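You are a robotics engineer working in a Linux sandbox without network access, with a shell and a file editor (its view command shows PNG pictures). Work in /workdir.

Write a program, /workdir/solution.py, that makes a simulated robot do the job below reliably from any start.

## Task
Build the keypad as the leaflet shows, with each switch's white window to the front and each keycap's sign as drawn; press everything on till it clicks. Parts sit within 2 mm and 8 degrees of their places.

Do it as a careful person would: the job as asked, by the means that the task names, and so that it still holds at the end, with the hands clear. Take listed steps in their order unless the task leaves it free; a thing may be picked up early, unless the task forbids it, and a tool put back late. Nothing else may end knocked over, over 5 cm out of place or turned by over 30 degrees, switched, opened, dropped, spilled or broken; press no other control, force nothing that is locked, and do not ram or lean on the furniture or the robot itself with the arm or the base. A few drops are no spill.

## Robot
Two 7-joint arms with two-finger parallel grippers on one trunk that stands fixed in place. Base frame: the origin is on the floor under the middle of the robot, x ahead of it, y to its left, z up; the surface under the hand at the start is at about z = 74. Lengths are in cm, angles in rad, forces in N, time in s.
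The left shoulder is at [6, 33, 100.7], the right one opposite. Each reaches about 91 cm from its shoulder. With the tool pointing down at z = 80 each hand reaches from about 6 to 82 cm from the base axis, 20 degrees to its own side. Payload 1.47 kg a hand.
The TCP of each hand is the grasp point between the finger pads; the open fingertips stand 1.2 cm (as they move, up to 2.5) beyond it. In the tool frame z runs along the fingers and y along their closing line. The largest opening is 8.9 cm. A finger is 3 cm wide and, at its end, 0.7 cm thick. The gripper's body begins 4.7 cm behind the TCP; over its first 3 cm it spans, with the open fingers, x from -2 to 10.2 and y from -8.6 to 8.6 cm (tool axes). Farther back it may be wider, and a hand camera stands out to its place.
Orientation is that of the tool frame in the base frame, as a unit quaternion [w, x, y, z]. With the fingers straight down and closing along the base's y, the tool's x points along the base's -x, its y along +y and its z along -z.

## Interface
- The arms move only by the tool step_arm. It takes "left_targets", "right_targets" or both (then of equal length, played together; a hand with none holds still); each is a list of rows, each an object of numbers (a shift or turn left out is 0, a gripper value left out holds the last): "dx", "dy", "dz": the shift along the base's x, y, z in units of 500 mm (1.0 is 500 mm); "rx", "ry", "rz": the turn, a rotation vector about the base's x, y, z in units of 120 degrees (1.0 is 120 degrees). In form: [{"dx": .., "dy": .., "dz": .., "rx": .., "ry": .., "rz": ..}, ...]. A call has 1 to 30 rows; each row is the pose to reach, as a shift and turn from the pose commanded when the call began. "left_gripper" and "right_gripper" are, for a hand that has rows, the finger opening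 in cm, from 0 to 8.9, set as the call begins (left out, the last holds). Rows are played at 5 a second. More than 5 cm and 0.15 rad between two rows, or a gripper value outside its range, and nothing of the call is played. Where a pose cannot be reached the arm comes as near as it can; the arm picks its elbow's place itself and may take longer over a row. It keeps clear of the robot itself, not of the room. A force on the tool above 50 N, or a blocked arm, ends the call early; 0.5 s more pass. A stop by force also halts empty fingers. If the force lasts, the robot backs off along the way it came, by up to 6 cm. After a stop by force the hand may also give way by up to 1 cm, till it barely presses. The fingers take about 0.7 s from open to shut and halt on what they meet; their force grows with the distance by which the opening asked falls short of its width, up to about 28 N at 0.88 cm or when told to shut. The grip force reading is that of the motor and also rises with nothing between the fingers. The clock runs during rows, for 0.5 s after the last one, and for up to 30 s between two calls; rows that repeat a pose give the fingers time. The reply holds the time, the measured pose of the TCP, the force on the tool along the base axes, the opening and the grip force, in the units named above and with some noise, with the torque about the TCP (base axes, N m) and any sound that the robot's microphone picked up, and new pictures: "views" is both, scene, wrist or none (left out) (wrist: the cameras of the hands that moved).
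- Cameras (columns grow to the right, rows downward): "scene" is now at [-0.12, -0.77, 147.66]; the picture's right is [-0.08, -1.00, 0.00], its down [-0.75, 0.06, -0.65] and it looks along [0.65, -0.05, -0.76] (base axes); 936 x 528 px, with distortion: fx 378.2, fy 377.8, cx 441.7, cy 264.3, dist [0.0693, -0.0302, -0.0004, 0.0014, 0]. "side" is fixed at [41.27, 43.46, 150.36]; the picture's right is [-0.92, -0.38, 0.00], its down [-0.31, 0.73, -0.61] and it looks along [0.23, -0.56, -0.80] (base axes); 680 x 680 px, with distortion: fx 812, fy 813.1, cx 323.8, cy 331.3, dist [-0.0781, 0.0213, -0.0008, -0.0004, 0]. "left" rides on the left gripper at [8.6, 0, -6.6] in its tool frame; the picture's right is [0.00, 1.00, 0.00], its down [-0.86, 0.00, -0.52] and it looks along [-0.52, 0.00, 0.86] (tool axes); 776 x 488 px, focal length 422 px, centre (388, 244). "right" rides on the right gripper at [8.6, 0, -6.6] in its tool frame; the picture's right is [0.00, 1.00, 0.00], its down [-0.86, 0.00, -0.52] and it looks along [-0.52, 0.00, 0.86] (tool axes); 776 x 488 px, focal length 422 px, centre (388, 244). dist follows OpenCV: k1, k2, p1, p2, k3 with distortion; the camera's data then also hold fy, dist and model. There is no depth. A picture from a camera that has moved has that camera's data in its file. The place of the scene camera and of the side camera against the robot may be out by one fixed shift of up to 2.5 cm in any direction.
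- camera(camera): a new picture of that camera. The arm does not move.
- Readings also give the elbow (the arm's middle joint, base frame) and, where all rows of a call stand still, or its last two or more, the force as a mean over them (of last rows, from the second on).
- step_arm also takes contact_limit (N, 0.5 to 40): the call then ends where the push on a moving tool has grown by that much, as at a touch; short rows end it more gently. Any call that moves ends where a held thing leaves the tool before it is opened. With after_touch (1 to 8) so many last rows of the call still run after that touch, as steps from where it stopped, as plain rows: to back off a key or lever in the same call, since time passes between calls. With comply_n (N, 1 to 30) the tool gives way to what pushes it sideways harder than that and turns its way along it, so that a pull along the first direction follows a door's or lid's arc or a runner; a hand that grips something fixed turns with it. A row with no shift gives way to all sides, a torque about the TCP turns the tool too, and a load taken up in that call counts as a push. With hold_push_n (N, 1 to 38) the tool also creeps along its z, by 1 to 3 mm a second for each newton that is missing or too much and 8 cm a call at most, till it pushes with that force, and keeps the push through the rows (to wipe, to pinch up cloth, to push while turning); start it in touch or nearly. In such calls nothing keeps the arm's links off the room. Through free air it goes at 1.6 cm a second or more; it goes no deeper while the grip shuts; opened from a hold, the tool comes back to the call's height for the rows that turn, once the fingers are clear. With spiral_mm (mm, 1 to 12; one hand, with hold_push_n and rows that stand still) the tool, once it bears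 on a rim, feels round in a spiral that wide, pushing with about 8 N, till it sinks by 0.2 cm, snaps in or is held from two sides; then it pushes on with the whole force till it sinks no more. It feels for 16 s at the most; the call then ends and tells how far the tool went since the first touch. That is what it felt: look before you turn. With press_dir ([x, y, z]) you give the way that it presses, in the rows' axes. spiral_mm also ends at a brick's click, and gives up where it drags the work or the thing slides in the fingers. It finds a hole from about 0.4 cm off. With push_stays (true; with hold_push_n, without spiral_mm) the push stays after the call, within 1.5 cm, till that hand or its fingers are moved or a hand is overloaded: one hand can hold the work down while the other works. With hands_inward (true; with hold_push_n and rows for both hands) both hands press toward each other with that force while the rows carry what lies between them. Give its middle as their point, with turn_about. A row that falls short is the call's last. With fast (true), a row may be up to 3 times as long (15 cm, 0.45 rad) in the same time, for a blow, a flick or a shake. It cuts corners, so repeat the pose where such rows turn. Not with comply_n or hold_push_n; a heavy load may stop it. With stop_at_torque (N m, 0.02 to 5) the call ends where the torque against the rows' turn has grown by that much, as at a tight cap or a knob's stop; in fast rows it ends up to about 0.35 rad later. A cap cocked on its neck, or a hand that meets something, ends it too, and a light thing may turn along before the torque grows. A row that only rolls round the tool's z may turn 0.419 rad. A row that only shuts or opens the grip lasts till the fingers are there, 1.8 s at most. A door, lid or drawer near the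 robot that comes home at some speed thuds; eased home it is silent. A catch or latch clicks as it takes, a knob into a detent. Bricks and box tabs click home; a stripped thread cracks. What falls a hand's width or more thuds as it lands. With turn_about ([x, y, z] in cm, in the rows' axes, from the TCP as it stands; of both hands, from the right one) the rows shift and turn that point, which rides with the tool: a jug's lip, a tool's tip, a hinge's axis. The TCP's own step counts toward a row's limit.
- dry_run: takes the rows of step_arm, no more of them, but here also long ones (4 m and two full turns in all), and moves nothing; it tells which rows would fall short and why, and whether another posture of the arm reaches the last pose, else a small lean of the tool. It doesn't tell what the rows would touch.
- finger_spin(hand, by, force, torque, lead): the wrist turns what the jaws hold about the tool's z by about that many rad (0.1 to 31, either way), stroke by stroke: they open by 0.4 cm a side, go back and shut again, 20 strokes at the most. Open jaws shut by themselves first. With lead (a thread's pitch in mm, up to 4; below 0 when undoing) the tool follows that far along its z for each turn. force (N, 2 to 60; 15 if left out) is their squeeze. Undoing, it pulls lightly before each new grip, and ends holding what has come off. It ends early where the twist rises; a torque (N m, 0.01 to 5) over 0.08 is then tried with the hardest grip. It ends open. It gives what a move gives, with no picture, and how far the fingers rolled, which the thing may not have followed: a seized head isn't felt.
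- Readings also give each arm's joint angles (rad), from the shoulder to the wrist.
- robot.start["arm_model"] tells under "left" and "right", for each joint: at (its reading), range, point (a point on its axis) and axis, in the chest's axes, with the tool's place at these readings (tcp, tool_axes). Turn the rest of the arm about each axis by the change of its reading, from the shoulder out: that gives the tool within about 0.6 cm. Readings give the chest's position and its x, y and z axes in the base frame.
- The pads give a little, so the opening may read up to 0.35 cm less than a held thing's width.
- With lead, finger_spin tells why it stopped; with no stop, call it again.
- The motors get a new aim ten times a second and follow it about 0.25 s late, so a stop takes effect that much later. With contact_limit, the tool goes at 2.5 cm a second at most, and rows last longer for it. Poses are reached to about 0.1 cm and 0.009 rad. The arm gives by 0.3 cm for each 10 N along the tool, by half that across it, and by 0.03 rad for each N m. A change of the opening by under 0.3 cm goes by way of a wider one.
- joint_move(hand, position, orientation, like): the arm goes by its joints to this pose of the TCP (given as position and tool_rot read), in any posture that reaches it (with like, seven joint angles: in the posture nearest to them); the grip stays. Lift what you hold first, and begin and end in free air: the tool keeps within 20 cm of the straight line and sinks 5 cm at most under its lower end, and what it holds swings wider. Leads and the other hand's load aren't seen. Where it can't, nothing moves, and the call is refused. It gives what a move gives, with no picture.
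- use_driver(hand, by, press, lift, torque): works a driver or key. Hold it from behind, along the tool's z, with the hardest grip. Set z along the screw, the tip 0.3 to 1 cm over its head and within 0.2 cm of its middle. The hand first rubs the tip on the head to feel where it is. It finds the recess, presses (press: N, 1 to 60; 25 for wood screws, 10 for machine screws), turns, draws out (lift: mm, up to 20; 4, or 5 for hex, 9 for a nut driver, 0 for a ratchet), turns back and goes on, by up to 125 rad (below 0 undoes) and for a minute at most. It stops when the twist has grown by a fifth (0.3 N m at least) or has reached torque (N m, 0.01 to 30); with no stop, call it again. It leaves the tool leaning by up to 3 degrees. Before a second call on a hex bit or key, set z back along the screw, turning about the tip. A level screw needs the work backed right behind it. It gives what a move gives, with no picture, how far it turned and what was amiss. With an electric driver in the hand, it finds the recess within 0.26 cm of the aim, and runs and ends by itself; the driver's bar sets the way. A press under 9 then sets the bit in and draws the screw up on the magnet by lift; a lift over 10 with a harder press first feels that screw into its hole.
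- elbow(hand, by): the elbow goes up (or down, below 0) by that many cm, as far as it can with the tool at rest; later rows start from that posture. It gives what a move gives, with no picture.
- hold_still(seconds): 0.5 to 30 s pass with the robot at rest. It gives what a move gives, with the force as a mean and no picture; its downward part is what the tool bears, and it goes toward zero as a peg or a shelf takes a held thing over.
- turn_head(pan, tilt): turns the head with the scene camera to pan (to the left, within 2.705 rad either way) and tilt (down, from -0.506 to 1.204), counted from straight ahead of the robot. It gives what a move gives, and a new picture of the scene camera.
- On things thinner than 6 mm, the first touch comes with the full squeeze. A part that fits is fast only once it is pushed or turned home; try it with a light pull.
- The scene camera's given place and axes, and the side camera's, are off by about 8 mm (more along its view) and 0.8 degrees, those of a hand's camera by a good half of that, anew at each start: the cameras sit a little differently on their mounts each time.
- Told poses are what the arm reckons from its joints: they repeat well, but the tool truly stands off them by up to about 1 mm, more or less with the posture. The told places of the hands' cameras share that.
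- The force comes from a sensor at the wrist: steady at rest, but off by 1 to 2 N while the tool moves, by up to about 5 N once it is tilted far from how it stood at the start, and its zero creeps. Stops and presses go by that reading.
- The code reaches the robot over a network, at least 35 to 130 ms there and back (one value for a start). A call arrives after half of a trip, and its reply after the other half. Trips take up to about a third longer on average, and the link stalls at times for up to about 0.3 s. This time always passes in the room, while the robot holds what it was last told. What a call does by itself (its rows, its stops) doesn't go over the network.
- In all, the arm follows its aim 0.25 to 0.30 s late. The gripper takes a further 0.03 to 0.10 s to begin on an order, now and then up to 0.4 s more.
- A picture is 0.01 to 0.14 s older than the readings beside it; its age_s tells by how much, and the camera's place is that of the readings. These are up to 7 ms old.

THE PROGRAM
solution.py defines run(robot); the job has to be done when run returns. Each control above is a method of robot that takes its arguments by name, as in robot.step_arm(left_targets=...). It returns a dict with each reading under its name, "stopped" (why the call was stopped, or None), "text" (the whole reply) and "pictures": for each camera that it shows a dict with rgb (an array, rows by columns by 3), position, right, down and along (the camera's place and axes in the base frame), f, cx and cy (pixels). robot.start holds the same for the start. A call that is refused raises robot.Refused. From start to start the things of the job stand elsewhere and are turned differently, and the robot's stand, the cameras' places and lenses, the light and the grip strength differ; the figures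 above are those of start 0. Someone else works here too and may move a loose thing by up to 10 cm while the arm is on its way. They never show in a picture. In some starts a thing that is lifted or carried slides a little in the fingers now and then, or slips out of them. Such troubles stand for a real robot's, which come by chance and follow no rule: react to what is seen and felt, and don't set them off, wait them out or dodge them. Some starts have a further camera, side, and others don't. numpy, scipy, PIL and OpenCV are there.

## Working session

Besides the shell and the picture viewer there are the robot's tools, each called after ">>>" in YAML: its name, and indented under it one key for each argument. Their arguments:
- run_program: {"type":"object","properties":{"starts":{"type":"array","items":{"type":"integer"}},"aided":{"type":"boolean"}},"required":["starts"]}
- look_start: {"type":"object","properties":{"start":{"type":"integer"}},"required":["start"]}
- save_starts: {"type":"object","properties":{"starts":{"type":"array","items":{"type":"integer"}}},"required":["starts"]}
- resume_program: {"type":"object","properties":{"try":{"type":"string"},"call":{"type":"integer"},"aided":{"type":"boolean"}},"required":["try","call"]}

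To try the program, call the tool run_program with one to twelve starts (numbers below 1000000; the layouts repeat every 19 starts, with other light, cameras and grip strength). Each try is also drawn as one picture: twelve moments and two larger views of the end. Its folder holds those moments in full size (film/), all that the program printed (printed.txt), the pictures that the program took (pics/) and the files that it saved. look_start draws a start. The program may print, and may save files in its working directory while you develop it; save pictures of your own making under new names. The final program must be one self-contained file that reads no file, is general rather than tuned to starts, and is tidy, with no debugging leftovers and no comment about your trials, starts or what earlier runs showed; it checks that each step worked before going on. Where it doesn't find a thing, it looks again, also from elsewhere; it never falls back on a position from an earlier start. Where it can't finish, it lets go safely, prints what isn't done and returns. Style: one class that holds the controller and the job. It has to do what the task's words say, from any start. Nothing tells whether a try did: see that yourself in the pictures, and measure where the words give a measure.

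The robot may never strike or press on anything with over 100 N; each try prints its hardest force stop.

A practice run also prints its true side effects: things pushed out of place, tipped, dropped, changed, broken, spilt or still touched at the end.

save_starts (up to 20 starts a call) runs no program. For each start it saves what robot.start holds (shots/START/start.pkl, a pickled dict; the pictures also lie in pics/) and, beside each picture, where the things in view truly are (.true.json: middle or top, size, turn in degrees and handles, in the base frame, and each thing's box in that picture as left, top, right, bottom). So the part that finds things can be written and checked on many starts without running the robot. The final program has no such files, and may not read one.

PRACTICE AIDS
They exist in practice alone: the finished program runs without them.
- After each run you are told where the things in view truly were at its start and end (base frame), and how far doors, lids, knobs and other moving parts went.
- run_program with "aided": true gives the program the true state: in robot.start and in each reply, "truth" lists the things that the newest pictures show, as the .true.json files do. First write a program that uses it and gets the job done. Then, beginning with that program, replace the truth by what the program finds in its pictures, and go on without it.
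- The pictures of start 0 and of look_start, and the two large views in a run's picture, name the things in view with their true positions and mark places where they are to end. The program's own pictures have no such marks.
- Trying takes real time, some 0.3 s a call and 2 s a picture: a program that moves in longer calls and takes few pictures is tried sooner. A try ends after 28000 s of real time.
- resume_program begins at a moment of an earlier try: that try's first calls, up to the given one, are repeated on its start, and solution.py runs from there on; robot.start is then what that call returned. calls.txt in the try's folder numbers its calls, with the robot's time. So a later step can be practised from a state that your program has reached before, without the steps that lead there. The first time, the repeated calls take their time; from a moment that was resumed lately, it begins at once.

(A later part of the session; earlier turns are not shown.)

```bash
cd /workdir && cat src/a_geometry.py src/b_parts.py src/c_vision.py
```

```text
"""Builds the keypad of the leaflet: switches, screen, two rows of keycaps, knobs.

Every part has a small polygon model.  The hand cameras find a part by comparing drawn models
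with the picture and measure its pose by fitting the model's edges.  A planner picks the hand
and the grasp that suit both the part's pose and its seat, and each part is pressed till it clicks.
Lengths are in cm, forces in N, angles in rad; a pose is a 4 x 4 matrix.
"""
from contextlib import suppress
from itertools import product
from operator import itemgetter
from types import SimpleNamespace as Record

import cv2
import numpy as np
from scipy import ndimage
from scipy.spatial import ConvexHull, cKDTree
from scipy.spatial.transform import Rotation

X, Y, Z = np.eye(3)
SAME, DEG = np.eye(4), np.pi / 180
first = itemgetter(0)


# ---------------------------------------------------------------- poses

def shift(at):
    pose = np.eye(4)
    pose[:3, 3] = at
    return pose


def turn(vector):
    pose = np.eye(4)
    pose[:3, :3] = cv2.Rodrigues(np.asarray(vector, float))[0]
    return pose


def inverse(pose):
    return np.linalg.inv(pose)


def moved(pose, points):
    return np.asarray(points) @ pose[:3, :3].T + pose[:3, 3]


def origin(pose):
    return pose[:3, 3]


def placed(pose, at):
    """The pose's orientation at another position."""
    return shift(at - origin(pose)) @ pose


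def nudged(pose, step):
    """The pose shifted by step[:3] and turned about its own origin by step[3:]."""
    return placed(turn(step[3:6]) @ pose, origin(pose) + step[:3])


def levelled(pose):
    """The pose with only its turn about the vertical."""
    return shift(origin(pose)) @ turn(np.arctan2(pose[1, 0], pose[0, 0]) * Z)


def difference(start, goal):
    """The step that nudges one pose into the other."""
    spin = Rotation.from_matrix(goal[:3, :3] @ start[:3, :3].T).as_rotvec()
    return np.r_[origin(goal) - origin(start), spin]


def length(vectors):
    return np.linalg.norm(vectors, axis=-1)


def unit(vectors):
    return vectors / (length(vectors)[..., None] + 1e-9)


def tilt(pose):
    return np.arccos(np.clip(pose[2, 2], -1, 1))


def grid(*axes):
    return np.stack(np.meshgrid(*axes, indexing="ij"), -1).reshape(-1, len(axes))


# ---------------------------------------------------------------- models

def outline(half_x, half_y, z, radius=0.0, x=0.0, y=0.0, steps=3):
    """A level rectangle with rounded corners."""
    corners = []
    for k, (sx, sy) in enumerate([(1, 1), (-1, 1), (-1, -1), (1, -1)]):
        for angle in np.linspace(k, k + 1, steps + 1 if radius else 1) * np.pi / 2:
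            corners.append([x + sx * (half_x - radius) + radius * np.cos(angle),
                            y + sy * (half_y - radius) + radius * np.sin(angle), z])
    return np.array(corners)


def circle(radius, z, x=0.0, y=0.0, sides=20):
    angles = np.arange(sides) * 2 * np.pi / sides
    return np.c_[x + radius * np.cos(angles), y + radius * np.sin(angles), np.full(sides, z)]


def solid(low, high, colour, marks=(), side=None):
    """The faces between two outlines, then flat marks on them: (corners, colour, group)."""
    walls = [np.array([low[k - 1], low[k], high[k], high[k - 1]]) for k in range(len(low))]
    return ([(low, colour, "under"), (high, colour, "top")]
            + [(wall, side or colour, "side") for wall in walls]
            + [(np.array(corners), paint, "mark") for corners, paint in marks])


def prism(ring, height, colour, marks=(), side=None):
    return solid(ring, ring + height * Z, colour, marks, side)


def model(*solids, spacing=0.12):
    """Joins convex solids that are stacked along z and samples their edges."""
    groups, faces, samples = {}, [], []
    for number, pieces in enumerate(solids):
        middle = np.vstack([pieces[0][0], pieces[1][0]]).mean(0)
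        for corners, colour, name in pieces:
            group = groups.setdefault((colour, name, number), len(groups))
            centre, following = corners.mean(0), np.roll(corners, -1, 0)
            normal = unit(np.cross(corners - centre, following - centre).sum(0))
            for a, b in zip(corners, following):
                count = max(1, round(length(b - a) / spacing))
                samples += [(a + (b - a) * (k + 0.5) / count, unit(b - a), len(faces),
                             min(1.0, length(b - a) / spacing)) for k in range(count)]
            faces.append((corners, centre, normal * np.sign(normal @ (centre - middle)),
                          group, middle[2]))
    rings, centres, normals, group, level = zip(*faces)
    spots, tangents, face, weight = map(np.array, zip(*samples))
    points, ends = np.vstack(rings), np.cumsum([len(ring) for ring in rings])
    return Record(points=points, spans=list(zip(np.r_[0, ends[:-1]], ends)),
                  centres=np.array(centres), normals=np.array(normals), group=np.array(group),
                  level=np.array(level), colours=np.array([key[0] for key in groups], float),
                  spots=spots, tangents=tangents, face=face, weight=weight,
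                  middle=(points.min(0) + points.max(0)) / 2,
                  radius=length(np.ptp(points, axis=0)) / 2)


# ---------------------------------------------------------------- the kit
# A part's x points to the back of the keypad, its y to the left and its z up.

WHITE, BLACK, STEEL, GOLD = (205, 202, 195), (30, 28, 28), (148, 150, 152), (160, 125, 55)
ANY_SHADE = (0, 0, 0)
MAT_BLUE, BOARD_BLUE, STEM_RED = (108, 135, 158), (43, 73, 130), (135, 52, 48)

PLAY = [[(-0.355, 0.48), (-0.355, -0.48), (0.48, 0)]]
FORWARD = [[(-0.51, 0.42), (-0.51, -0.42), (0.02, 0)], [(0, 0.42), (0, -0.42), (0.52, 0)]]
EJECT = [[(-0.475, -0.1), (0.475, -0.1), (0, 0.47)],
         [(-0.475, -0.42), (0.475, -0.42), (0.475, -0.22), (-0.475, -0.22)]]
SKIP = [[(-0.42, 0.4), (-0.42, -0.4), (0.23, 0)],
        [(0.26, -0.4), (0.445, -0.4), (0.445, 0.4), (0.26, 0.4)]]
ARROW = [[(-0.43, 0), (0.43, 0), (0, 0.51)],
         [(-0.145, -0.5), (0.145, -0.5), (0.145, 0), (-0.145, 0)]]

# The leaflet's keycaps, back row then front row, from the left: colour, sign, its way, ink.
KEYCAPS = {"blue keycap": ((45, 76, 130), FORWARD, -1, WHITE),
           "green keycap": ((52, 115, 65), PLAY, 1, WHITE),
           "purple keycap": ((94, 68, 130), FORWARD, 1, WHITE),
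           "red keycap": ((150, 56, 51), EJECT, 1, WHITE),
           "white keycap": ((180, 180, 175), SKIP, -1, BLACK),
           "yellow keycap": ((165, 145, 50), SKIP, 1, BLACK),
           "orange keycap": ((180, 98, 47), ARROW, -1, WHITE),
           "pink keycap": ((180, 117, 146), ARROW, 1, BLACK)}
HOLES = list(product((0.2, -3.8), (4.8, 2.7, 0.6, -1.5)))
SHAFTS = [(0.2, -4.8), (-3.8, -4.8)]
SCREEN_PLACE = (4.105, 1.655)
POCKETS = list(product((3.0, -3.0), (4.8, 1.6, -1.6, -4.8)))
TABLE, BODY_HEIGHT, TRAY_HEIGHT, MAT_HEIGHT, RAIL_HEIGHT = 74.0, 1.7, 1.0, 0.7, 0.4


def body_model():
    grey, dark = (62, 64, 72), (15, 25, 15)
    marks = [(outline(0.722, 0.722, 0, 0, x, y), dark) for x, y in HOLES]
    marks += [(outline(1.215, 2.22, 0, 0, *SCREEN_PLACE), WHITE),
              (outline(1.115, 2.12, 0, 0, *SCREEN_PLACE), grey),
              (outline(0.27, 0.72, 0, 0, SCREEN_PLACE[0] + 0.595, SCREEN_PLACE[1]), dark)]
    shafts = [piece for x, y in SHAFTS for piece in (prism(circle(0.585, 0, x, y, 6), 0.23, STEEL),
                                                     prism(circle(0.3, 0.23, x, y, 12), 1.02, STEEL))]
    return model(prism(outline(6.0, 6.8, -1.5, 0.65), 1.5, grey, marks, side=(45, 55, 70)),
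                 *shafts, spacing=0.2)


def switch_model():
    def square(half, z):
        return outline(half, half, z, 0.06, steps=1)

    window = [(outline(0.17, 0.415, 0.65, 0, x=-0.535), WHITE),
              ([(-0.705, -0.415, 0.65), (-0.705, 0.415, 0.65), (-0.72, 0.415, 0.25),
                (-0.72, -0.415, 0.25)], WHITE)]
    cross = [(outline(*halves, 1.02), (95, 40, 36)) for halves in ((0.19, 0.06), (0.06, 0.19))]
    pins = [prism(outline(0.02, 0.085, -0.8, 0, 0.42, y), 0.3, GOLD) for y in (-0.32, 0.32)]
    return model(prism(circle(0.19, -0.8, sides=8), 0.3, BLACK), *pins,
                 solid(square(0.6, -0.5), square(0.7, -0.3), BLACK),
                 prism(square(0.7, -0.3), 0.3, BLACK),
                 prism(square(0.785, 0), 0.03, BLACK),
                 solid(square(0.72, 0.03), outline(0.667, 0.638, 0.65, 0.06, steps=1), BLACK, window),
                 prism(square(0.3, 0.65), 0.28, STEM_RED),
                 solid(square(0.3, 0.93), square(0.23, 1.02), STEM_RED, cross), spacing=0.08)


def keycap_model(colour, sign, way, ink):
    shoulder = outline(0.865, 0.865, 1.0, 0.14, steps=2)
    marks = [([(way * up, -way * right, 1.055) for right, up in piece], ink) for piece in sign]
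    shade = tuple(0.55 * value for value in colour)
    hollows = [(outline(0.75, 0.75, 0), shade), (outline(0.45, 0.45, 0.13), colour), (outline(0.3, 0.3, 0.13), shade)]
    return model(solid(outline(0.895, 0.895, 0, 0.14, steps=2), shoulder, colour, hollows),
                 solid(shoulder, outline(0.81, 0.81, 1.055, 0.1, steps=2), colour, marks), spacing=0.08)


def screen_model():
    shoulder = outline(1.0, 2.0, 0.96, 0.11, steps=2)
    marks = [(outline(0.52, 1.645, 1.0, 0, x=-0.237), ANY_SHADE)]
    marks += [(circle(0.11, 1.0, 0.615, y, 8), STEEL) for y in (-0.45, -0.15, 0.15, 0.45)]
    return model(prism(outline(0.25, 0.7, -0.7, 0, x=0.595), 0.7, BLACK),
                 solid(shoulder - 0.96 * Z, shoulder, BOARD_BLUE),
                 solid(shoulder, outline(0.96, 1.96, 1.0, 0.11, steps=2), BOARD_BLUE, marks), spacing=0.1)


BODY = body_model()
TRAY = model(prism(outline(4.6, 6.5, -TRAY_HEIGHT, 0.4), TRAY_HEIGHT, WHITE,
                   [(outline(0.735, 0.735, 0, 0, x, y), (70, 72, 75)) for x, y in POCKETS]), spacing=0.2)
HOLDER = model(prism(outline(1.2, 2.2, -0.95, 0.2), 0.95, WHITE,
                     [(outline(0.27, 0.73, 0, 0, x=0.59), (80, 80, 80))]))
SWITCH, SCREEN = switch_model(), screen_model()
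KNOB = model(prism(circle(1.1, 0), 1.47, STEEL, [(circle(0.32, 0), BLACK)], side=ANY_SHADE), spacing=0.1)

# A finger's z points outward from its pad and its y from the tip toward the wrist.
FINGER = model(prism(outline(1.46, 1.91, 0, 0.3, y=2.045), 0.21, BLACK),
               prism(outline(1.5, 2.13, 0.21, 0.28, y=2.13), 0.51, BLACK),
               prism(outline(0.75, 2.65, 0.72, 0.7, y=3.35), 0.69, BLACK), spacing=0.2)
KNUCKLE = model(prism(outline(1.5, 1.7, 0.2, y=5.8), 1.9, BLACK),
                solid(outline(1.5, 1.4, 2.1, y=6.1), outline(1.5, 0.2, 5.0, y=7.3), BLACK), spacing=1.0)


def tip_depth(width):
    """How far the fingertips stand beyond the TCP at this opening."""
    return 2.46 - 5.83 + np.sqrt(5.83 ** 2 - (width / 2 - 0.8) ** 2)


def finger_poses(width):
    one = shift([0, width / 2, tip_depth(width)]) @ turn(-90 * DEG * X)
    return [one, turn(np.pi * Z) @ one]


def middle_of(part):
    return moved(part.pose, part.kind.shape.middle)


def lying(shape, down):
    """The model's pose on level ground, over the origin, with that direction downward."""
    axis = np.cross(down, -Z)
    pose = turn(np.arccos(np.clip(-down[2], -1, 1)) * (unit(axis) if length(axis) > 1e-4 else X))
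    return shift([*-moved(pose, shape.middle)[:2], -moved(pose, shape.points)[:, 2].min()]) @ pose


def all_round(count):
    """Directions that are evenly spread over the sphere."""
    z, angle = np.linspace(-1, 1, count), 2.4 * np.arange(count)
    return np.c_[np.sqrt(1 - z ** 2)[:, None] * np.c_[np.cos(angle), np.sin(angle)], z]


def stable_poses(shape):
    """All ways in which the model can lie."""
    points = shape.points - shape.centres.mean(0) * Z * 0.5 - shape.middle * Z * 0.5
    downs = []
    for *down, offset in sorted(ConvexHull(points).equations.tolist(), key=lambda face: -face[3]):
        rocked = unit(np.array(down) + 0.1 * grid(*[(-1, 0, 1)] * 3))
        steady = (rocked @ points.T).max(1).min() > -offset - 1e-3
        if steady and all(other @ down < 0.96 for other in downs):
            downs.append(np.array(down))
    return [lying(shape, down) for down in downs]


# ---------------------------------------------------------------- pictures
# A view is a picture with its camera: rgb, focal length f, centre, pose, and the fingers in it.

EDGE_WEIGHT = 0.1


def pixels(view, points):
    """Projects points that are given in the camera's own frame."""
    return points[..., :2] / np.maximum(points[..., 2:], 0.3) * view.f + view.centre


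def project(view, points):
    return pixels(view, moved(inverse(view.pose), points))


def on_level(view, spots, z):
    """Where the rays through these pixels meet the height z."""
    flat = (np.asarray(spots, float) - view.centre) / view.f
    rays = np.concatenate([flat, np.ones_like(flat[..., :1])], -1) @ view.pose[:3, :3].T
    return origin(view.pose) + rays * (z - view.pose[2, 3]) / np.minimum(rays[..., 2:], -0.05)


def sample(image, spots, method=cv2.INTER_LINEAR):
    return cv2.remap(image, spots.astype("f4"), None, method, borderMode=cv2.BORDER_REPLICATE)


def paint(canvas, view, shape, pose, values, zoom=1):
    """Draws a model, posed in the camera's frame, with one value for each face."""
    eye = origin(inverse(pose))
    spots = (pixels(view, moved(pose, shape.points)) + 0.5) * zoom - 0.5
    spots = np.round(np.clip(spots, -3e4, 3e4) * 16).astype("i4")
    facing = ((eye - shape.centres) * shape.normals).sum(1) > 0
    order = np.argsort(-abs(shape.level - eye[2]), kind="stable")
    for k in order[facing[order]]:
        cv2.fillConvexPoly(canvas, spots[slice(*shape.spans[k])], values[k], shift=4)


def cover(view, things):
    """The pixels that posed models take up, with a margin."""
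    mask = np.zeros(view.rgb.shape[:2], "u1")
    for shape, pose in things:
        paint(mask, view, shape, inverse(view.pose) @ pose, [1] * len(shape.spans))
    return cv2.dilate(mask, np.ones((7, 7), "u1"))


def edge_profiles(view, things, pose, reach):
    """Samples the visible edges of a group of models and reads the picture across each.

    Returns the samples in the group's frame, their pixels, normals and weights, and how much
    the picture looks like that edge at each half pixel within the reach.
    """
    height, width = view.hidden.shape
    labels = np.zeros((2 * height, 2 * width), "i4")
    firsts = np.cumsum([1] + [len(shape.colours) for shape, _ in things])
    depths = [-length(origin(pose @ own)) for _, own in things[1:]]
    rows = []
    for k in [0, *(1 + np.argsort(depths))]:
        shape, own = things[k]
        here = pose @ own
        paint(labels, view, shape, here, (firsts[k] + shape.group).tolist(), 2)
        rays = unit(origin(inverse(here)) - shape.centres)
        front = ((rays * shape.normals).sum(1) > 0.03)[shape.face]
        face = shape.face[front]
        rows.append((moved(own, shape.spots[front]), shape.tangents[front] @ own[:3, :3].T,
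                     moved(own, shape.centres[face]), firsts[k] + shape.group[face],
                     shape.weight[front]))
    points, tangents, centres, label, weight = map(np.concatenate, zip(*rows))
    spots = pixels(view, moved(pose, points))
    along = unit(pixels(view, moved(pose, points + 0.01 * tangents)) - spots)
    normals = along[:, ::-1] * [1, -1]
    normals *= np.sign(((spots - pixels(view, moved(pose, centres))) * normals).sum(1))[:, None]

    def look_up(image, at, zoom):
        column, row = np.clip((at + 0.5) * zoom, 0, np.array(image.shape[::-1]) - 1).astype(int).T
        return image[row, column]

    within, inner, outer, beyond = (look_up(labels, spots + side * normals, 2)
                                    for side in (-3.0, -0.8, 1.0, 3.0))
    colours = np.vstack([np.zeros(3)] + [shape.colours for shape, _ in things])
    contrast = colours[inner] - colours[outer]
    crease = (outer > 0) & (length(contrast) < 35)
    keep = ((inner == label) & (outer != label) & (look_up(view.hidden, spots, 1) == 0)
            & (~crease | (within == inner) & (beyond == outer))
            & (spots > 4).all(1) & (spots < [width - 5, height - 5]).all(1))
    if keep.sum() < 12:
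        return None
    weight = weight * np.where(crease, 0.15, np.where(outer > 0, 1.0, 0.7))
    known = colours[inner].any(1) & colours[outer].any(1) & ~crease
    points, spots, along, normals, contrast, known, weight = (
        a[keep] for a in (points, spots, along, normals, contrast, known, weight))
    steps = np.arange(-2 * reach - 3, 2 * reach + 4) / 2
    lines = spots[:, None] + steps[:, None] * normals[:, None]
    seen = sum(sample(view.rgb, lines + k * along[:, None]) for k in (-1, 0, 1)) / 3
    slope = seen[:, 1:-5] + seen[:, 2:-4] - seen[:, 4:-2] - seen[:, 5:-1]
    slope /= 25 + 0.5 * ndimage.uniform_filter1d(seen.mean(2), 9, axis=1)[:, 3:-3, None]
    tint = contrast - contrast.mean(1, keepdims=True)
    as_drawn = (slope * unit(contrast)[:, None]).sum(2)
    in_any_light = 3 * (slope * unit(tint)[:, None]).sum(2) * (length(tint) > 35)[:, None]
    response = np.minimum(length(slope), np.where(known[:, None], np.maximum(as_drawn, in_any_light), np.inf))
    return points, spots, normals, weight, response


def edge_targets(view, things, pose, reach):
    """Pairs edge samples with the edges of the picture; a wide reach first slides all together."""
    profiles = edge_profiles(view, things, pose, reach)
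    if profiles is None:
        return np.zeros((0, 3)), np.zeros((0, 2)), np.zeros((0, 2)), np.zeros(0), np.zeros(0)
    points, spots, normals, weight, response = profiles
    steps = np.arange(-2 * reach, 2 * reach + 1) / 2
    rows = np.arange(len(spots))
    expected = np.zeros(len(spots))
    if reach > 3:
        slides = grid(*[np.arange(1 - reach, reach)] * 2)
        slides = slides[length(slides) <= reach - 1]
        index = np.round(2 * (slides @ normals.T + reach)).astype(int)
        score = np.tanh(np.maximum(response, 0))[rows, index] @ weight
        expected = normals @ slides[np.argmax(score * (1 - 0.1 * length(slides) / reach))]
    peaks = (response[:, 1:-1] >= response[:, :-2]) & (response[:, 1:-1] > response[:, 2:])
    near = np.exp(-0.5 * ((steps[1:-1] - expected[:, None]) / min(reach * 0.6, 2.5)) ** 2)
    best = 1 + np.argmax(peaks * response[:, 1:-1] * near, axis=1)
    before, top, after = (response[rows, best + k] for k in (-1, 0, 1))
    offset = steps[best] + np.clip(0.25 * (after - before) / (2 * top - before - after + 1e-6), -1, 1)
    trust = peaks[rows, best - 1] * np.clip((top - 0.15) / 0.35, 0, 1)
    return points, spots + offset[:, None] * normals, normals, weight, trust


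def align(sightings, poses_of, sigmas, reaches):
    """Finds the parameters for which the models' edges lie on those of the pictures.

    A sighting is a view and a group of models, and poses_of gives each group's pose in its
    camera's frame.  The sigmas say how far from zero the parameters may be.  Returns the
    parameters and, for each sighting, the share of its edges that fit.
    """
    sigmas = np.asarray(sigmas, float)
    x = np.zeros(len(sigmas))
    for reach in reaches:
        pairs = [edge_targets(*sighting, pose, reach) for sighting, pose in zip(sightings, poses_of(x))]

        def misses(x):
            return [((pixels(view, moved(pose, points)) - targets) * normals).sum(1)
                    for (view, _), pose, (points, targets, normals, _, _)
                    in zip(sightings, poses_of(x), pairs)]

        weight = np.concatenate([pair[3] * pair[4] for pair in pairs]) * EDGE_WEIGHT
        for scale in (reach, reach / 2, 1.0, 0.6):
            miss = np.concatenate(misses(x))
            slopes = np.array([np.concatenate(misses(x + step)) - miss
                               for step in 1e-4 * np.eye(len(x))]) / 1e-4
            weighted = slopes * weight / (1 + (miss / scale) ** 2)
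            x = x - np.linalg.solve(weighted @ slopes.T + np.diag(sigmas ** -2),
                                    weighted @ miss + x / sigmas ** 2)
    return x, [pair[3] @ (pair[4] * (abs(miss) < 0.9)) / max(pair[3].sum(), 15)
               for miss, pair in zip(misses(x), pairs)]


def fit(views, things, pose, sigmas, reaches=(6, 3, 2), axes=SAME):
    """Refines a pose from pictures.  Its sigmas are for shifts along and turns about the axes."""
    cameras = [inverse(view.pose) for view in views]

    def pose_of(x):
        return nudged(pose, (x[:6].reshape(2, 3) @ axes[:3, :3].T).ravel())

    def poses_of(x):
        slack = x[6:].reshape(-1, 3)
        return [camera @ shift(off) @ pose_of(x) for camera, off in zip(cameras, [*slack, -slack.sum(0)])]

    x, shares = align([(view, things) for view in views], poses_of, [*sigmas, *[0.05] * 3 * (len(views) - 1)], reaches)
    return pose_of(x), np.mean(shares)
```

```bash
cd /workdir && cat src/d_finding.py src/e_planning.py
```

```text
# ---------------------------------------------------------------- finding things

SLIDING, TUMBLING = [0.3, 0.3, 0.06, 0.01, 0.01, 0.2], [0.3, 0.3, 0.3, 0.2, 0.2, 0.2]


def overhead(view, centre, half, density):
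    """The picture as a camera at the same place would see it looking straight down."""
    size = 2 * int(half * density) + 1
    top = Record(pose=placed(turn(np.pi * X), origin(view.pose)), centre=np.zeros(2),
                 f=density * (view.pose[2, 3] - centre[2]))
    top.centre = size // 2 - project(top, centre)
    spots = grid(np.arange(size), np.arange(size))[:, ::-1].reshape(size, size, 2)
    spots = project(view, on_level(top, spots, centre[2]))
    blur = 0.4 * view.f / length(centre - origin(view.pose)) / density
    top.rgb = sample(cv2.GaussianBlur(view.rgb, (0, 0), max(blur, 0.3)), spots)
    top.hidden = cv2.remap(view.hidden, spots.astype("f4"), None, cv2.INTER_NEAREST, borderValue=1)
    return top


def edge_field(rgb):
    """The direction of the edge at each pixel, whichever side is the brighter."""
    shade = np.log(rgb.astype("f4") + 20)
    field = ((cv2.Sobel(shade, -1, 1, 0) + 1j * cv2.Sobel(shade, -1, 0, 1)) ** 2).sum(2)
    field /= abs(field) + 0.15
    return np.dstack([field.real, field.imag]).astype("f4")


def hue(rgb):
    shade = np.log(rgb + 20.0)
    return shade - shade.mean(-1, keepdims=True)


def features(rgb, shape):
    """Colours with their hue stressed; only hue where glass may gleam, only edges for mirroring metal."""
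    if shape is KNOB:
        return edge_field(rgb)
    shade = 0 if shape is SCREEN else np.log(rgb + 20.0)
    return (shade + 3.5 * hue(rgb)).astype("f4")


def likeness_map(seen, template, shape):
    drawn = features(template, shape)
    if shape is KNOB:
        return cv2.matchTemplate(seen, drawn, cv2.TM_CCORR) / (1e-6 + 0.8 * length(drawn).sum())
    return cv2.matchTemplate(seen, drawn, cv2.TM_CCOEFF_NORMED)


def likenesses(view, things, seeds, shifts):
    """Yields for each seed pose how like the picture the models are at each of the shifts."""
    shape, eye = things[0][0], origin(view.pose)
    centre, density = moved(seeds[0], shape.middle), 12 / np.sqrt(shape.radius)
    sight = centre + shifts - eye
    slides = np.round((eye - centre + sight * (centre - eye)[2] / sight[:, 2:])[:, :2] * density).astype(int)
    reach = abs(slides).max()
    top = overhead(view, centre, reach / density + shape.radius / max(unit(eye - centre)[2], 0.4) + 0.5, density)
    if top.hidden.mean() > 0.9:
        yield from [np.zeros(len(shifts))] * len(seeds)
        return
    ground = np.median(top.rgb[top.hidden == 0], axis=0)
    top.rgb[top.hidden > 0] = ground
    spots = project(top, np.vstack([moved(seed, shape.points) for seed in seeds]))
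    low = np.maximum(spots.min(0) - 2, reach).astype(int)
    high = np.minimum(spots.max(0) + 4, len(top.rgb) - reach).astype(int)
    window = features(top.rgb[low[1] - reach:high[1] + reach, low[0] - reach:high[0] + reach], shape)
    frame, camera = Record(f=top.f, centre=top.centre - low), inverse(top.pose)
    blank = np.tile(ground + 500 * (shape is KNOB), (*(2 * (high - low))[::-1], 1))
    index = (reach - slides[:, 1]) * (2 * reach + 1) + reach + slides[:, 0]
    for seed in seeds:
        canvas = blank.copy()
        for piece, own in things:
            light = 0.72 + 0.28 * (piece.normals @ (seed @ own)[2, :3])
            paint(canvas, frame, piece, camera @ seed @ own,
                  (piece.colours[piece.group] * light[:, None]).tolist(), 2)
        template = cv2.resize(canvas, None, fx=0.5, fy=0.5, interpolation=cv2.INTER_AREA)
        yield likeness_map(window, template, shape).ravel()[index]


def area(radius, step=0.09, lifts=0):
    """The shifts that cover a square, at one or several heights."""
    steps = step * np.arange(-int(radius / step), int(radius / step) + 1)
    return grid(steps, steps, lifts)


def search(views, things, seeds, shifts):
    """Shifts each seed pose to suit the pictures; returns (likeness, pose), the likeliest first."""
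    totals = map(sum, zip(*[likenesses(view, things, seeds, shifts) for view in views]))
    found = [(total.max() / len(views), shift(shifts[np.argmax(total)]) @ seed) for total, seed in zip(totals, seeds)]
    return sorted(found, key=first, reverse=True)


def recognise(views, things, seeds, shifts, sigmas, tries=4):
    """The best of the likeliest seeds once their edges are fitted: its score and its pose."""
    tried, best = [], (0.0, seeds[0])
    size = things[0][0].radius * views[0].f / length(origin(seeds[0]) - origin(views[0].pose))
    reaches = (int(np.clip(0.13 * size, 4, 12)), 3, 2)
    matches = search(views, things, seeds, shifts)
    for likeness, pose in matches:
        if len(tried) == tries or likeness < max(0.3, matches[0][0] - 0.12):
            break
        if all(length(difference(pose, other)[3:]) > 0.3 for other in tried):
            tried.append(pose)
            pose, share = fit(views, things, fit(views, things, pose, sigmas, reaches[:2])[0], sigmas, reaches[1:])
            likeness = max(0, search(views, things, [pose], area(0.2))[0][0])
            best = max(best, (np.sqrt(likeness * share), pose), key=first)
    return best


def turned_about(poses, at, steps=24):
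    return [shift(at) @ turn(2 * np.pi * k / steps * Z) @ pose for pose in poses for k in range(steps)]


def peaks(score, spacing, least, count):
    rows, columns = np.nonzero((score == ndimage.maximum_filter(score, spacing)) & (score > least))
    return np.c_[columns, rows][np.argsort(-score[rows, columns])[:count]]


def blobs(top, colour, size, count):
    """The middles of the patches of about this colour and size that stand out from the ground."""
    ground = cv2.medianBlur(np.clip(top.rgb, 0, 255).astype("u1"), 31)
    apart = length(np.log(top.rgb + 20.0) - np.log(ground + 20.0))
    apart += 2 * length(hue(top.rgb) - hue(ground))
    unlike = length(hue(top.rgb) - hue(colour)) / (0.08 + 0.25 * length(hue(colour)))
    shade = np.maximum(abs(np.log((top.rgb.sum(2) + 1) / colour.sum())) - 0.9, 0) / 0.2
    like = np.exp(-0.5 * (unlike ** 2 + shade ** 2)) * np.clip(apart / 0.4, 0, 1) * (top.hidden == 0)
    like = cv2.GaussianBlur(like, (0, 0), size)
    return peaks(like - cv2.GaussianBlur(like, (0, 0), 2 * size), int(5 * size), 0.04, count)


def discs(top, radius, count):
    """The middles of the round outlines of this radius."""
    half = int(radius) + 3
    inside = np.clip(radius + 0.5 - length(grid(*[np.arange(-half, half + 1)] * 2)), 0, 1)
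    template = np.dstack([(100 + 60 * inside).reshape(2 * half + 1, -1)] * 3)
    score = np.pad(likeness_map(edge_field(top.rgb), template, KNOB), half)
    return peaks(score * (top.hidden == 0), 2 * half, 0.25, count)


def colour_match(view, kind, pose):
    """How well the part's main colour in the picture suits its kind, from 0 to 1.

    Of a mirroring knob only the faces that look upward count.
    """
    mask = np.zeros(view.hidden.shape, "u1")
    main = length(kind.shape.colours[kind.shape.group] - kind.colour) < 1
    if kind is KNOBS:
        main = kind.shape.normals @ pose[2, :3] > 0.5
    paint(mask, view, kind.shape, inverse(view.pose) @ pose, (1 + main).tolist())
    patch = (mask == 2) & (view.hidden == 0)
    if patch.sum() < max(8, 0.08 * np.count_nonzero(mask)):
        return 0.95
    seen, wanted = np.median(view.rgb[patch], axis=0) + 1, kind.colour / kind.colour.sum()
    off = seen / seen.sum() - wanted
    paler = off @ (wanted - 1 / 3) / (0.02 + length(wanted - 1 / 3))
    return np.exp(-((off @ off - 1.04 * paler ** 2) / 0.07 ** 2) ** 2)


def identify(views, kind, seeds, sigmas, shifts=None, tries=4):
    """The score and pose of a part of this kind that lies about as one of the seeds does."""
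    if shifts is None:
        shifts = area(0.5 + 0.4 * kind.shape.radius)
    score, pose = recognise(views, [(kind.shape, SAME)], seeds, shifts, sigmas, tries)
    return score * np.median([colour_match(view, kind, pose) for view in views]), pose


def masked(view, things):
    return Record(**{**vars(view), "hidden": view.hidden | cover(view, things)})


def in_view(view, point, margin=25):
    column, row = project(view, point).astype(int)
    height, width = view.hidden.shape
    return (margin <= column < width - margin and margin <= row < height - margin
            and not view.hidden[row - margin:row + margin, column - margin:column + margin].any())


def is_mat(rgb):
    red, green, blue = np.moveaxis(rgb, -1, 0)
    return (blue > 1.15 * red) & (blue > 1.05 * green) & (blue > 45) & (red > 0.48 * blue)


def white_balance(rgb):
    """The gains that give the mat its known colour."""
    mat = rgb[is_mat(rgb)]
    return (MAT_BLUE / np.median(mat, axis=0) if len(mat) > 2000 else np.ones(3)).astype("f4")


def find_mat(views, body):
    """The work mat under the body, with a rail at each end, as posed models."""
    centre = origin(body) - BODY_HEIGHT * Z
    tops = [overhead(view, centre, 45, 6) for view in views]
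    votes = sum(np.where(is_mat(top.rgb), 1, -1) * (top.hidden == 0) for top in tops)
    blue = ndimage.label(ndimage.binary_opening(votes > 0, iterations=2))[0]
    rows, columns = np.nonzero(blue == np.argmax(np.bincount(blue.ravel()) * (np.arange(blue.max() + 1) > 0)))
    corners = on_level(tops[0], cv2.boxPoints(cv2.minAreaRect(np.c_[columns, rows])), centre[2])
    depth, width = sorted([corners[1] - corners[0], corners[2] - corners[1]], key=length)
    pose = shift(corners.mean(0)) @ turn(np.arctan2(depth[1], depth[0]) * Z)
    half_x, half_y = length(depth) / 2 + 0.15, length(width) / 2
    rails = [prism(outline(half_x, 0.4, 0, y=side * (half_y + 0.3)), RAIL_HEIGHT, BLACK) for side in (-1, 1)]
    return model(prism(outline(half_x, half_y, -MAT_HEIGHT), MAT_HEIGHT, MAT_BLUE), *rails, spacing=9), pose


def stereo(one, other):
    """The points in space that two views agree on, apart from the mat."""
    base = origin(other.pose) - origin(one.pose)
    ahead = one.pose[:3, 2] + other.pose[:3, 2]
    ahead = unit(ahead - unit(base) * (ahead @ unit(base)))
    f, size = one.f / 1.5, np.array([600, 380])
    spots = grid(np.arange(size[1]), np.arange(size[0]))[:, ::-1].reshape(*size[::-1], 2)
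    rays = np.dstack([(spots - size / 2) / f, np.ones(size[::-1])])
    rays = rays @ np.array([unit(base), np.cross(ahead, unit(base)), ahead])
    span = 16 * int(f * length(base) / 20 / 16 + 1)
    pictures, hidden = [], []
    for view in (one, other):
        at = pixels(view, rays @ view.pose[:3, :3]).astype("f4")
        pictures.append(np.clip(sample(cv2.GaussianBlur(view.rgb, (0, 0), 0.7), at), 0, 255).astype("u1"))
        hidden.append(cv2.remap(view.hidden, at, None, cv2.INTER_NEAREST, borderValue=1))
    matcher = cv2.StereoSGBM_create(0, span, 5, 600, 4000, 1, 0, 12, 200, 1, cv2.STEREO_SGBM_MODE_SGBM_3WAY)
    disparity = matcher.compute(*[np.pad(rgb, ((0, 0), (span, 0), (0, 0))) for rgb in pictures])[:, span:] / 16
    partner = spots - disparity[..., None] * [1, 0]
    unlike = cv2.blur(length(hue(sample(pictures[1], partner)) - hue(pictures[0])), (5, 5))
    shade = np.log(pictures[0].mean(2) + 20)
    texture = cv2.blur(abs(cv2.Sobel(shade, -1, 1, 0)) - 0.2 * abs(cv2.Sobel(shade, -1, 0, 1)), (5, 5))
    blocked = ndimage.maximum_filter(hidden[0] | sample(hidden[1], partner, cv2.INTER_NEAREST), 7)
    good = (disparity > 20) & (blocked == 0) & (unlike < 0.08) & (texture > 0.08) & ~is_mat(pictures[0])
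    return origin(one.pose) + rays[good] * (f * length(base) / disparity[good])[:, None]


def fingers_in(view):
    """The robot's own fingers as a sighting, without the linkage that half hides them."""
    poses = finger_poses(view.width)
    hidden = cover(view, [(KNUCKLE, view.tool @ pose) for pose in poses])
    return Record(**{**vars(view), "hidden": hidden}), [(FINGER, pose) for pose in poses]


def mount_from_fingers(view):
    """A first estimate of how far the camera sits from its told place, from its own fingers."""
    sighting, told = fingers_in(view), inverse(view.told) @ view.tool
    results = []
    for ahead in np.arange(-1.6, 1.7, 0.4):
        x, shares = align([sighting], lambda x: [shift(-x - ahead * Z) @ told], [0.6, 0.6, 0.3],
                          (50, 10, 4))
        results.append((shares[0], np.r_[x + ahead * Z, 0, 0, 0]))
    return max(results, key=first)[1]


def calibrate(views, mount, body):
    """Fits the camera's mounting error and the body's pose to the body and fingers in the views."""
    count = len(views)

    def poses_of(x):
        cameras = [inverse(view.told @ nudged(SAME, mount + x[:6])) for view in views]
        slack = x[12:].reshape(count, 4)
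        return ([camera @ shift(off[:3]) @ nudged(body, x[6:12]) for camera, off in zip(cameras, slack)]
                + [camera @ view.tool @ shift(off[3] * Y)
                   for camera, view, off in zip(cameras, views, slack)])

    sightings = [(view, [(BODY, SAME)]) for view in views] + [fingers_in(view) for view in views]
    sigmas = [0.3] * 3 + [0.012] * 3 + [0.6] * 3 + [0.001, 0.001, 0.03] + [0.04, 0.04, 0.04, 0.06] * count
    x, shares = align(sightings, poses_of, sigmas, (20, 10, 5, 3, 2))
    return mount + x[:6], nudged(body, x[6:12]), np.array(shares)


# ---------------------------------------------------------------- room, reach and grasps
# The room is a map of heights.  Arrays of tool poses are judged all at once.

CELL, MAP_CORNER, MAP_SIZE = 0.1, np.array([25.0, -60.0]), (750, 1200)
SHOULDER = np.array([6.0, 33.0, 100.7])
ARM_LENGTH, WRIST_BEHIND, WRIST_ASIDE = 64.9, 24.7, 7.6
LEANS = DEG * np.r_[-180:180:15, np.outer([-1, 1], [5, 10, 22, 68, 112]).ravel()]


def cells(points):
    index = ((points[..., :2] - MAP_CORNER) / CELL + 0.5).astype(int)
    return np.clip(index[..., 0], 0, MAP_SIZE[0] - 1), np.clip(index[..., 1], 0, MAP_SIZE[1] - 1)


def stamped(heights, things):
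    """The map with these posed models on it."""
    faces = []
    for shape, pose in things:
        points = moved(pose, shape.points)
        faces += [points[slice(*shape.spans[k])] for k in np.flatnonzero(shape.normals @ pose[2, :3] > 0.1)]
    layer = np.zeros_like(heights)
    for face in sorted(faces, key=lambda face: face[:, 2].max()):
        corners = (face[:, :2] - MAP_CORNER)[:, ::-1] / CELL * 16
        cv2.fillConvexPoly(layer, corners.astype("i4"), float(face[:, 2].max()), shift=4)
    return np.maximum(heights, layer)


def widened(heights, margin):
    return cv2.dilate(heights, np.ones((2 * round(margin / CELL) + 1,) * 2, "u1"))


def obstacle_map(points, ground):
    """Heights of the larger clusters that stand on the ground; what is behind a tall one counts as tall."""
    points = points[points[:, 2] > ground[cells(points)] + 1.3]
    points = points[cKDTree(points).query_ball_point(points, 0.7, return_length=True) >= 20]
    voxels = tuple(((points - points.min(0, initial=1e3)) / 1.2).astype(int).T)
    filled = np.zeros([1 + axis.max(initial=0) for axis in voxels], bool)
    filled[voxels] = True
    cluster = ndimage.label(filled, np.ones((3, 3, 3)))[0][voxels]
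    standing = np.isin(cluster, cluster[points[:, 2] < ground.min() + 12])
    points = points[standing & (np.bincount(cluster)[cluster] > 50)]
    heights = np.zeros_like(ground)
    np.maximum.at(heights, cells(points), points[:, 2])
    heights = cv2.morphologyEx(widened(heights, 0.2), cv2.MORPH_CLOSE, np.ones((31, 31), "u1"))
    return np.maximum(heights, np.maximum.accumulate(heights * (heights > ground.min() + 7)))


def clearance(heights, poses, points):
    """For each pose, how high above the map the lowest of the points is."""
    world = points @ poses[:, :3, :3].transpose(0, 2, 1) + poses[:, None, :3, 3]
    return (world[..., 2] - heights[cells(world)]).min(1)


def hand_points(narrow, wide):
    """Points on the outside of a hand whose fingers move between these two openings."""
    end = [(0, 0), (0.4, 0), (0.8, 0), (1.2, 0), (1.41, 0.09), (1.5, 0.3), (1.5, 0.8), (1.5, 1.5), (1.5, 2.6)]
    finger = [(x, y, up) for x, up in end for y in (narrow / 2, wide / 2 + 0.2, wide / 2 + 0.72)]
    finger += [(x, wide / 2 + 1.41, up) for x, up in ((0, 0.7), (0.5, 0.9), (0.75, 1.4), (0.75, 2.6))]
    finger += [(1.5, wide / 2 + 2.1, 4.1), (2, max(5.5, wide / 2 + 4.2), 7.1)]
    finger = np.array(finger) * [1, 1, -1] + tip_depth(narrow) * Z
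    camera = grid([2, 5, 8, 10.7], [-2.8, 0, 2.8], [-4.7, -9])
    housing = [circle(np.interp(back, (7.7, 19, 25), (5.4, 6, 7)), -back) for back in np.linspace(7.7, 25, 12)]
    quarters = [finger * [x, y, 1] for x, y in product((-1, 1), repeat=2)]
    return np.unique(np.vstack([*quarters, camera, *housing]), axis=0)


def posture(side, tools):
    """The reach that the arm has left, how far its wrist is wound, and the way back along it.

    The winding is the angle from the way back to the hand's camera.  It cannot pass through zero.
    """
    x, z = tools[..., :3, 0], tools[..., :3, 2]
    back = SHOULDER * [1, side, 1] - tools[..., :3, 3] + WRIST_BEHIND * z
    along = (back * z).sum(-1)
    slack = ARM_LENGTH - np.hypot(along, length(back - along[..., None] * z) - WRIST_ASIDE)
    upright = x[..., :2] + z[..., :2] * (x[..., 2] / (1.000001 - z[..., 2]))[..., None]
    bearing = np.arctan2(back[..., 1], back[..., 0]) % (2 * np.pi)
    winding = side * (np.arctan2(upright[..., 1], upright[..., 0]) - bearing) % (2 * np.pi)
    return slack, winding, bearing


def strain(side, tools):
    """What these tool poses cost the arm; infinite where it cannot take them."""
    slack, winding, bearing = posture(side, tools)
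    free = np.pi - abs(winding - np.pi)
    outward = -tools[..., 0, 2] * np.cos(bearing) - tools[..., 1, 2] * np.sin(bearing)
    cost = 0.15 * np.maximum(3.5 - slack, 0) ** 2 + 0.04 * winding + 2 * np.maximum(0.5 - free, 0)
    cost += 5 * np.maximum(outward - 0.55, 0)
    return np.where((slack > 1.2) & (free > 0.25), cost, np.inf)


def attitude(yaw, pitch):
    """The tool pointing down with its camera toward the robot, then pitched and yawed."""
    return turn(yaw * Z) @ turn((np.pi + pitch) * Y)


def route(side, corners, stride):
    """Tool poses along the corners in steps that a row may make, turning the way the wrist can."""
    def numbers(pose):
        _, winding, bearing = posture(side, pose)
        axis = np.cross(-Z, pose[:3, 2])
        swing = unit(axis) * np.arctan2(length(axis), -pose[2, 2])
        return np.r_[origin(pose), swing, bearing + side * winding - np.pi]

    steps = [numbers(corners[0])]
    for corner in corners[1:]:
        change = numbers(corner) - steps[-1]
        count = np.ceil(max(length(change[:3]) / stride, length(change[3:]) / 0.125) - 1e-3)
        steps += list(steps[-1] + np.outer(np.arange(1, count + 1) / max(count, 1), change))
    return [shift(step[:3]) @ turn(step[3:6]) @ attitude(step[6], 0) for step in steps[1:] or steps]


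def raised(tool, height):
    """The tool drawn upward so that its pads slide along what lies between them."""
    return shift(height * unit(Z - tool[2, 1] * tool[:3, 1])) @ tool


def fingertip_poses(point):
    """Tool poses in which a corner of the shut fingertips bears on a point from above."""
    tools = []
    for yaw, pitch in DEG * grid(np.arange(0, 360, 15), [-40, -30, -20, -10, 10, 20, 30, 40]):
        tool = attitude(yaw, pitch)
        tools.append(shift(point - moved(tool, [-1.3 * np.sign(pitch), 0, tip_depth(0)])) @ tool)
    return np.array(tools)


def best_push(points, others, everything):
    """The arm, start pose and stroke of a fingertip push that brings a part to more room, if any.

    The part is given by its points, and the room by its heights without the part and with it.
    """
    low, high = points.min(0), points.max(0)
    centre, fingers, options = (low + high) / 2, hand_points(0, 0), []
    room = ndimage.distance_transform_edt(others < low[2] + 0.35) * CELL
    for tool in fingertip_poses(0 * X):
        way = unit(-tool[:3, 2] * [1, 1, 0])
        track = centre + np.outer(np.arange(1, 8, 0.5), way)
        cost = (0.1 * length(track - centre) - np.minimum(room[cells(track)], 3)
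                + (others[cells(track)] < low[2] - 0.35) + 0.4 * np.maximum(track[:, 0] - 70, 0))
        cost[np.minimum.accumulate(room[cells(track)]) < min(room[cells(centre)], 0.9) - 0.2] = np.inf
        rear = centre + way * ((points - centre) @ way).min()
        for gap, aside, height in product((0.6, 1.0, 1.5), (-0.4, 0, 0.4), (low[2] + 0.3, high[2] - 0.45)):
            start = shift([*(rear - gap * way + aside * np.cross(way, Z))[:2], height]) @ tool
            total = cost.min() + 0.2 * gap + abs(aside) + 0.4 * (height - low[2]) + tool[2, 2]
            stroke = track[np.argmin(cost)] - centre + gap * way
            options += [(total + strain(side, start), arm, start, stroke) for arm, side in enumerate((1, -1))]
    for cost, arm, start, stroke in sorted(options, key=first):
        if np.isfinite(cost) and clearance(everything, start[None], fingers)[0] > 0.12:
            path = np.array([shift(share * stroke) @ start for share in np.linspace(0, 1, 12)])
            if clearance(others, path, fingers).min() > 0.12 and np.isfinite(strain(1 - 2 * arm, path)).all():
                return arm, start, stroke
    return None


def grip(axis, width, widest, half, low, high, least=0.24):
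    """All grasps that close along one axis of a part and cover at least that share of its flanks."""
    flank = grid(np.linspace(-half, half, 13), np.linspace(low, high, 9)) @ [np.cross(axis, Z), Z]
    tools, costs = [], []
    for closing, lean in product((axis, -axis), LEANS):
        frame = np.eye(4)
        frame[:3, :3] = turn(lean * closing)[:3, :3] @ np.c_[np.cross(closing, -Z), closing, -Z]
        x, _, z = (flank @ frame[:3, :3]).T
        places = grid(x.mean() + np.arange(-1.6, 1.7, 0.2), np.arange(z.min() + 0.4, z.max() + 0.25, 0.08))
        touched = (np.clip((1.4 - abs(x - places[:, :1])) / 0.2, 0, 1)
                   * np.clip((places[:, 1:] - 0.05 - z) / 0.15, 0, 1)).mean(1)
        for (across, tip), share in zip(places[touched > least], touched[touched > least]):
            tools.append(frame @ shift([across, 0, tip - tip_depth(width)]))
            costs.append(-1.2 * np.log(share) + 0.1 * abs(across - x.mean()))
    opening = widest + 0.8
    return Record(tools=np.array(tools), costs=np.array(costs), width=width, widest=widest,
                  opening=opening, points=hand_points(width, opening))


def grasp_costs(grips, pose, heights, steepest):
    """What each grasp of a part in this pose costs each arm."""
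    tight, roomy = heights
    columns = []
    for one in grips:
        tools = pose @ one.tools
        lean = np.arccos(np.clip(-tools[:, 2, 2], -1, 1))
        cost = np.full((2, len(tools)), np.inf)
        live = np.flatnonzero((lean < steepest) & (abs(tools[:, 2, 1]) < 0.6))
        cost[:, live] = [strain(side, tools[live]) for side in (1, -1)]
        tips = one.points[one.points[:, 2] > 1.5]
        for points in (tips[::7], one.points):
            blocked = clearance(tight, tools[live], points) < 0.1
            cost[:, live[blocked]] = np.inf
            live = live[~blocked]
        crowded = np.clip((0.28 - clearance(roomy, tools[live], tips)) / 0.18, 0, 1)
        cost[:, live] += 0.6 * crowded + 2.2 * lean[live] ** 2 + 0.7 * lean[live]
        columns.append(cost)
    return np.hstack(columns)


def first_leg(own_costs, sources, goals, stops):
    """The start of the cheapest way from a source to a goal, by way of up to three stops.

    Each place has the costs of all grasps there.  A part that lies on its side or back must come
    to a stop where its top can be seen.  Returns the cost of the whole way, then the first leg's
    source, arm, grasp and end.
    """
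    ends, to_go = goals + stops, np.r_[np.zeros(len(goals)), np.full(len(stops), np.inf)]

    def barred(place):
        return len(goals) * int(tilt(place.pose) > 1)

    for _ in range(4):
        onward = np.array([end.costs + own_costs + rest for end, rest in zip(ends, to_go)])
        leg = {skip: onward[skip:].min(0, initial=np.inf) for skip in (0, len(goals))}
        to_go[len(goals):] = [(stop.costs + leg[barred(stop)]).min() + 2.0 for stop in stops]
    whole = np.array([source.costs + leg[barred(source)] for source in sources])
    number, arm, grasp = np.unravel_index(np.argmin(whole), whole.shape)
    onward[:barred(sources[number])] = np.inf
    return whole.min(), sources[number], arm, grasp, ends[np.argmin(onward[:, arm, grasp])]


def kind_of(name, shape, colour, grips, rests, seat_height, entry, count=1, **special):
    """A kind of part.  Its home is `seat_height` over the plate; it meets its seat `entry` above that.

    Between two grasps it may be let go in one of the `rests`: a direction of the part that points
    down, and a height over the ground.  It is the same after any of its `turns`.
    """
    fields = {"likely": stable_poses(shape), "turns": [SAME], "sliding": SLIDING, **special}
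    any_way = fields["likely"] + [lying(shape, down) for down in all_round(72)]
    return Record(name=name, shape=shape, colour=np.array(colour, float), grips=grips, count=count,
                  rests=[shift(height * Z) @ lying(shape, unit(down)) for down, height in rests],
                  any_way=[shift(-moved(pose, shape.middle)) @ pose for pose in any_way],
                  seat_height=seat_height, entry=entry, **fields)


SIDES = [X, -X, Y, -Y]
CAP_GRIPS = [grip(axis, 1.78, 1.8, 0.8, 0.05, 0.95) for axis in (X, Y)]
CAP_RESTS = [(-Z, 0), *[(0.5 * side - Z, 0) for side in SIDES], *[(side, 0.3) for side in SIDES]]
SWITCHES = kind_of("switch", SWITCH, STEM_RED,
                   [grip(X, 1.4, 1.57, 0.6, 0.08, 0.62), grip(Y, 1.36, 1.57, 0.6, 0.08, 0.62)],
                   [(side - 0.28 * Z, 0) for side in SIDES], 0, 0.5, 8)
SCREENS = kind_of("screen", SCREEN, BOARD_BLUE,
                  [grip(Y, 4.0, 4.2, 0.9, 0.05, 0.95, 0.1), grip(X, 2.0, 2.2, 1.9, 0.05, 0.95, 0.2)],
                  [(-0.5 * X - Z, 0), (-Z, 0), (X, 0.3), (-X, 0.3)], 0, 0.7)
CAPS = [kind_of(name, keycap_model(*look), look[0], CAP_GRIPS, CAP_RESTS, 0.6, 0.42)
        for name, look in KEYCAPS.items()]
KNOBS = kind_of("knob", KNOB, STEEL, [grip(X, 2.2, 2.3, 0.3, 0.1, 1.35)],
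                [(-Z, 0), (0.5 * Y - Z, 0), (-0.5 * Y - Z, 0), (Y, 0), (-Y, 0)], 0.27, 1.0, 2,
                likely=[lying(KNOB, Y), lying(KNOB, Z)], sliding=[*SLIDING[:5], 1e-4],
                turns=[turn(angle * Z) for angle in np.arange(12) * 15 * DEG])
KINDS = [SWITCHES, SCREENS, *CAPS, KNOBS]
```

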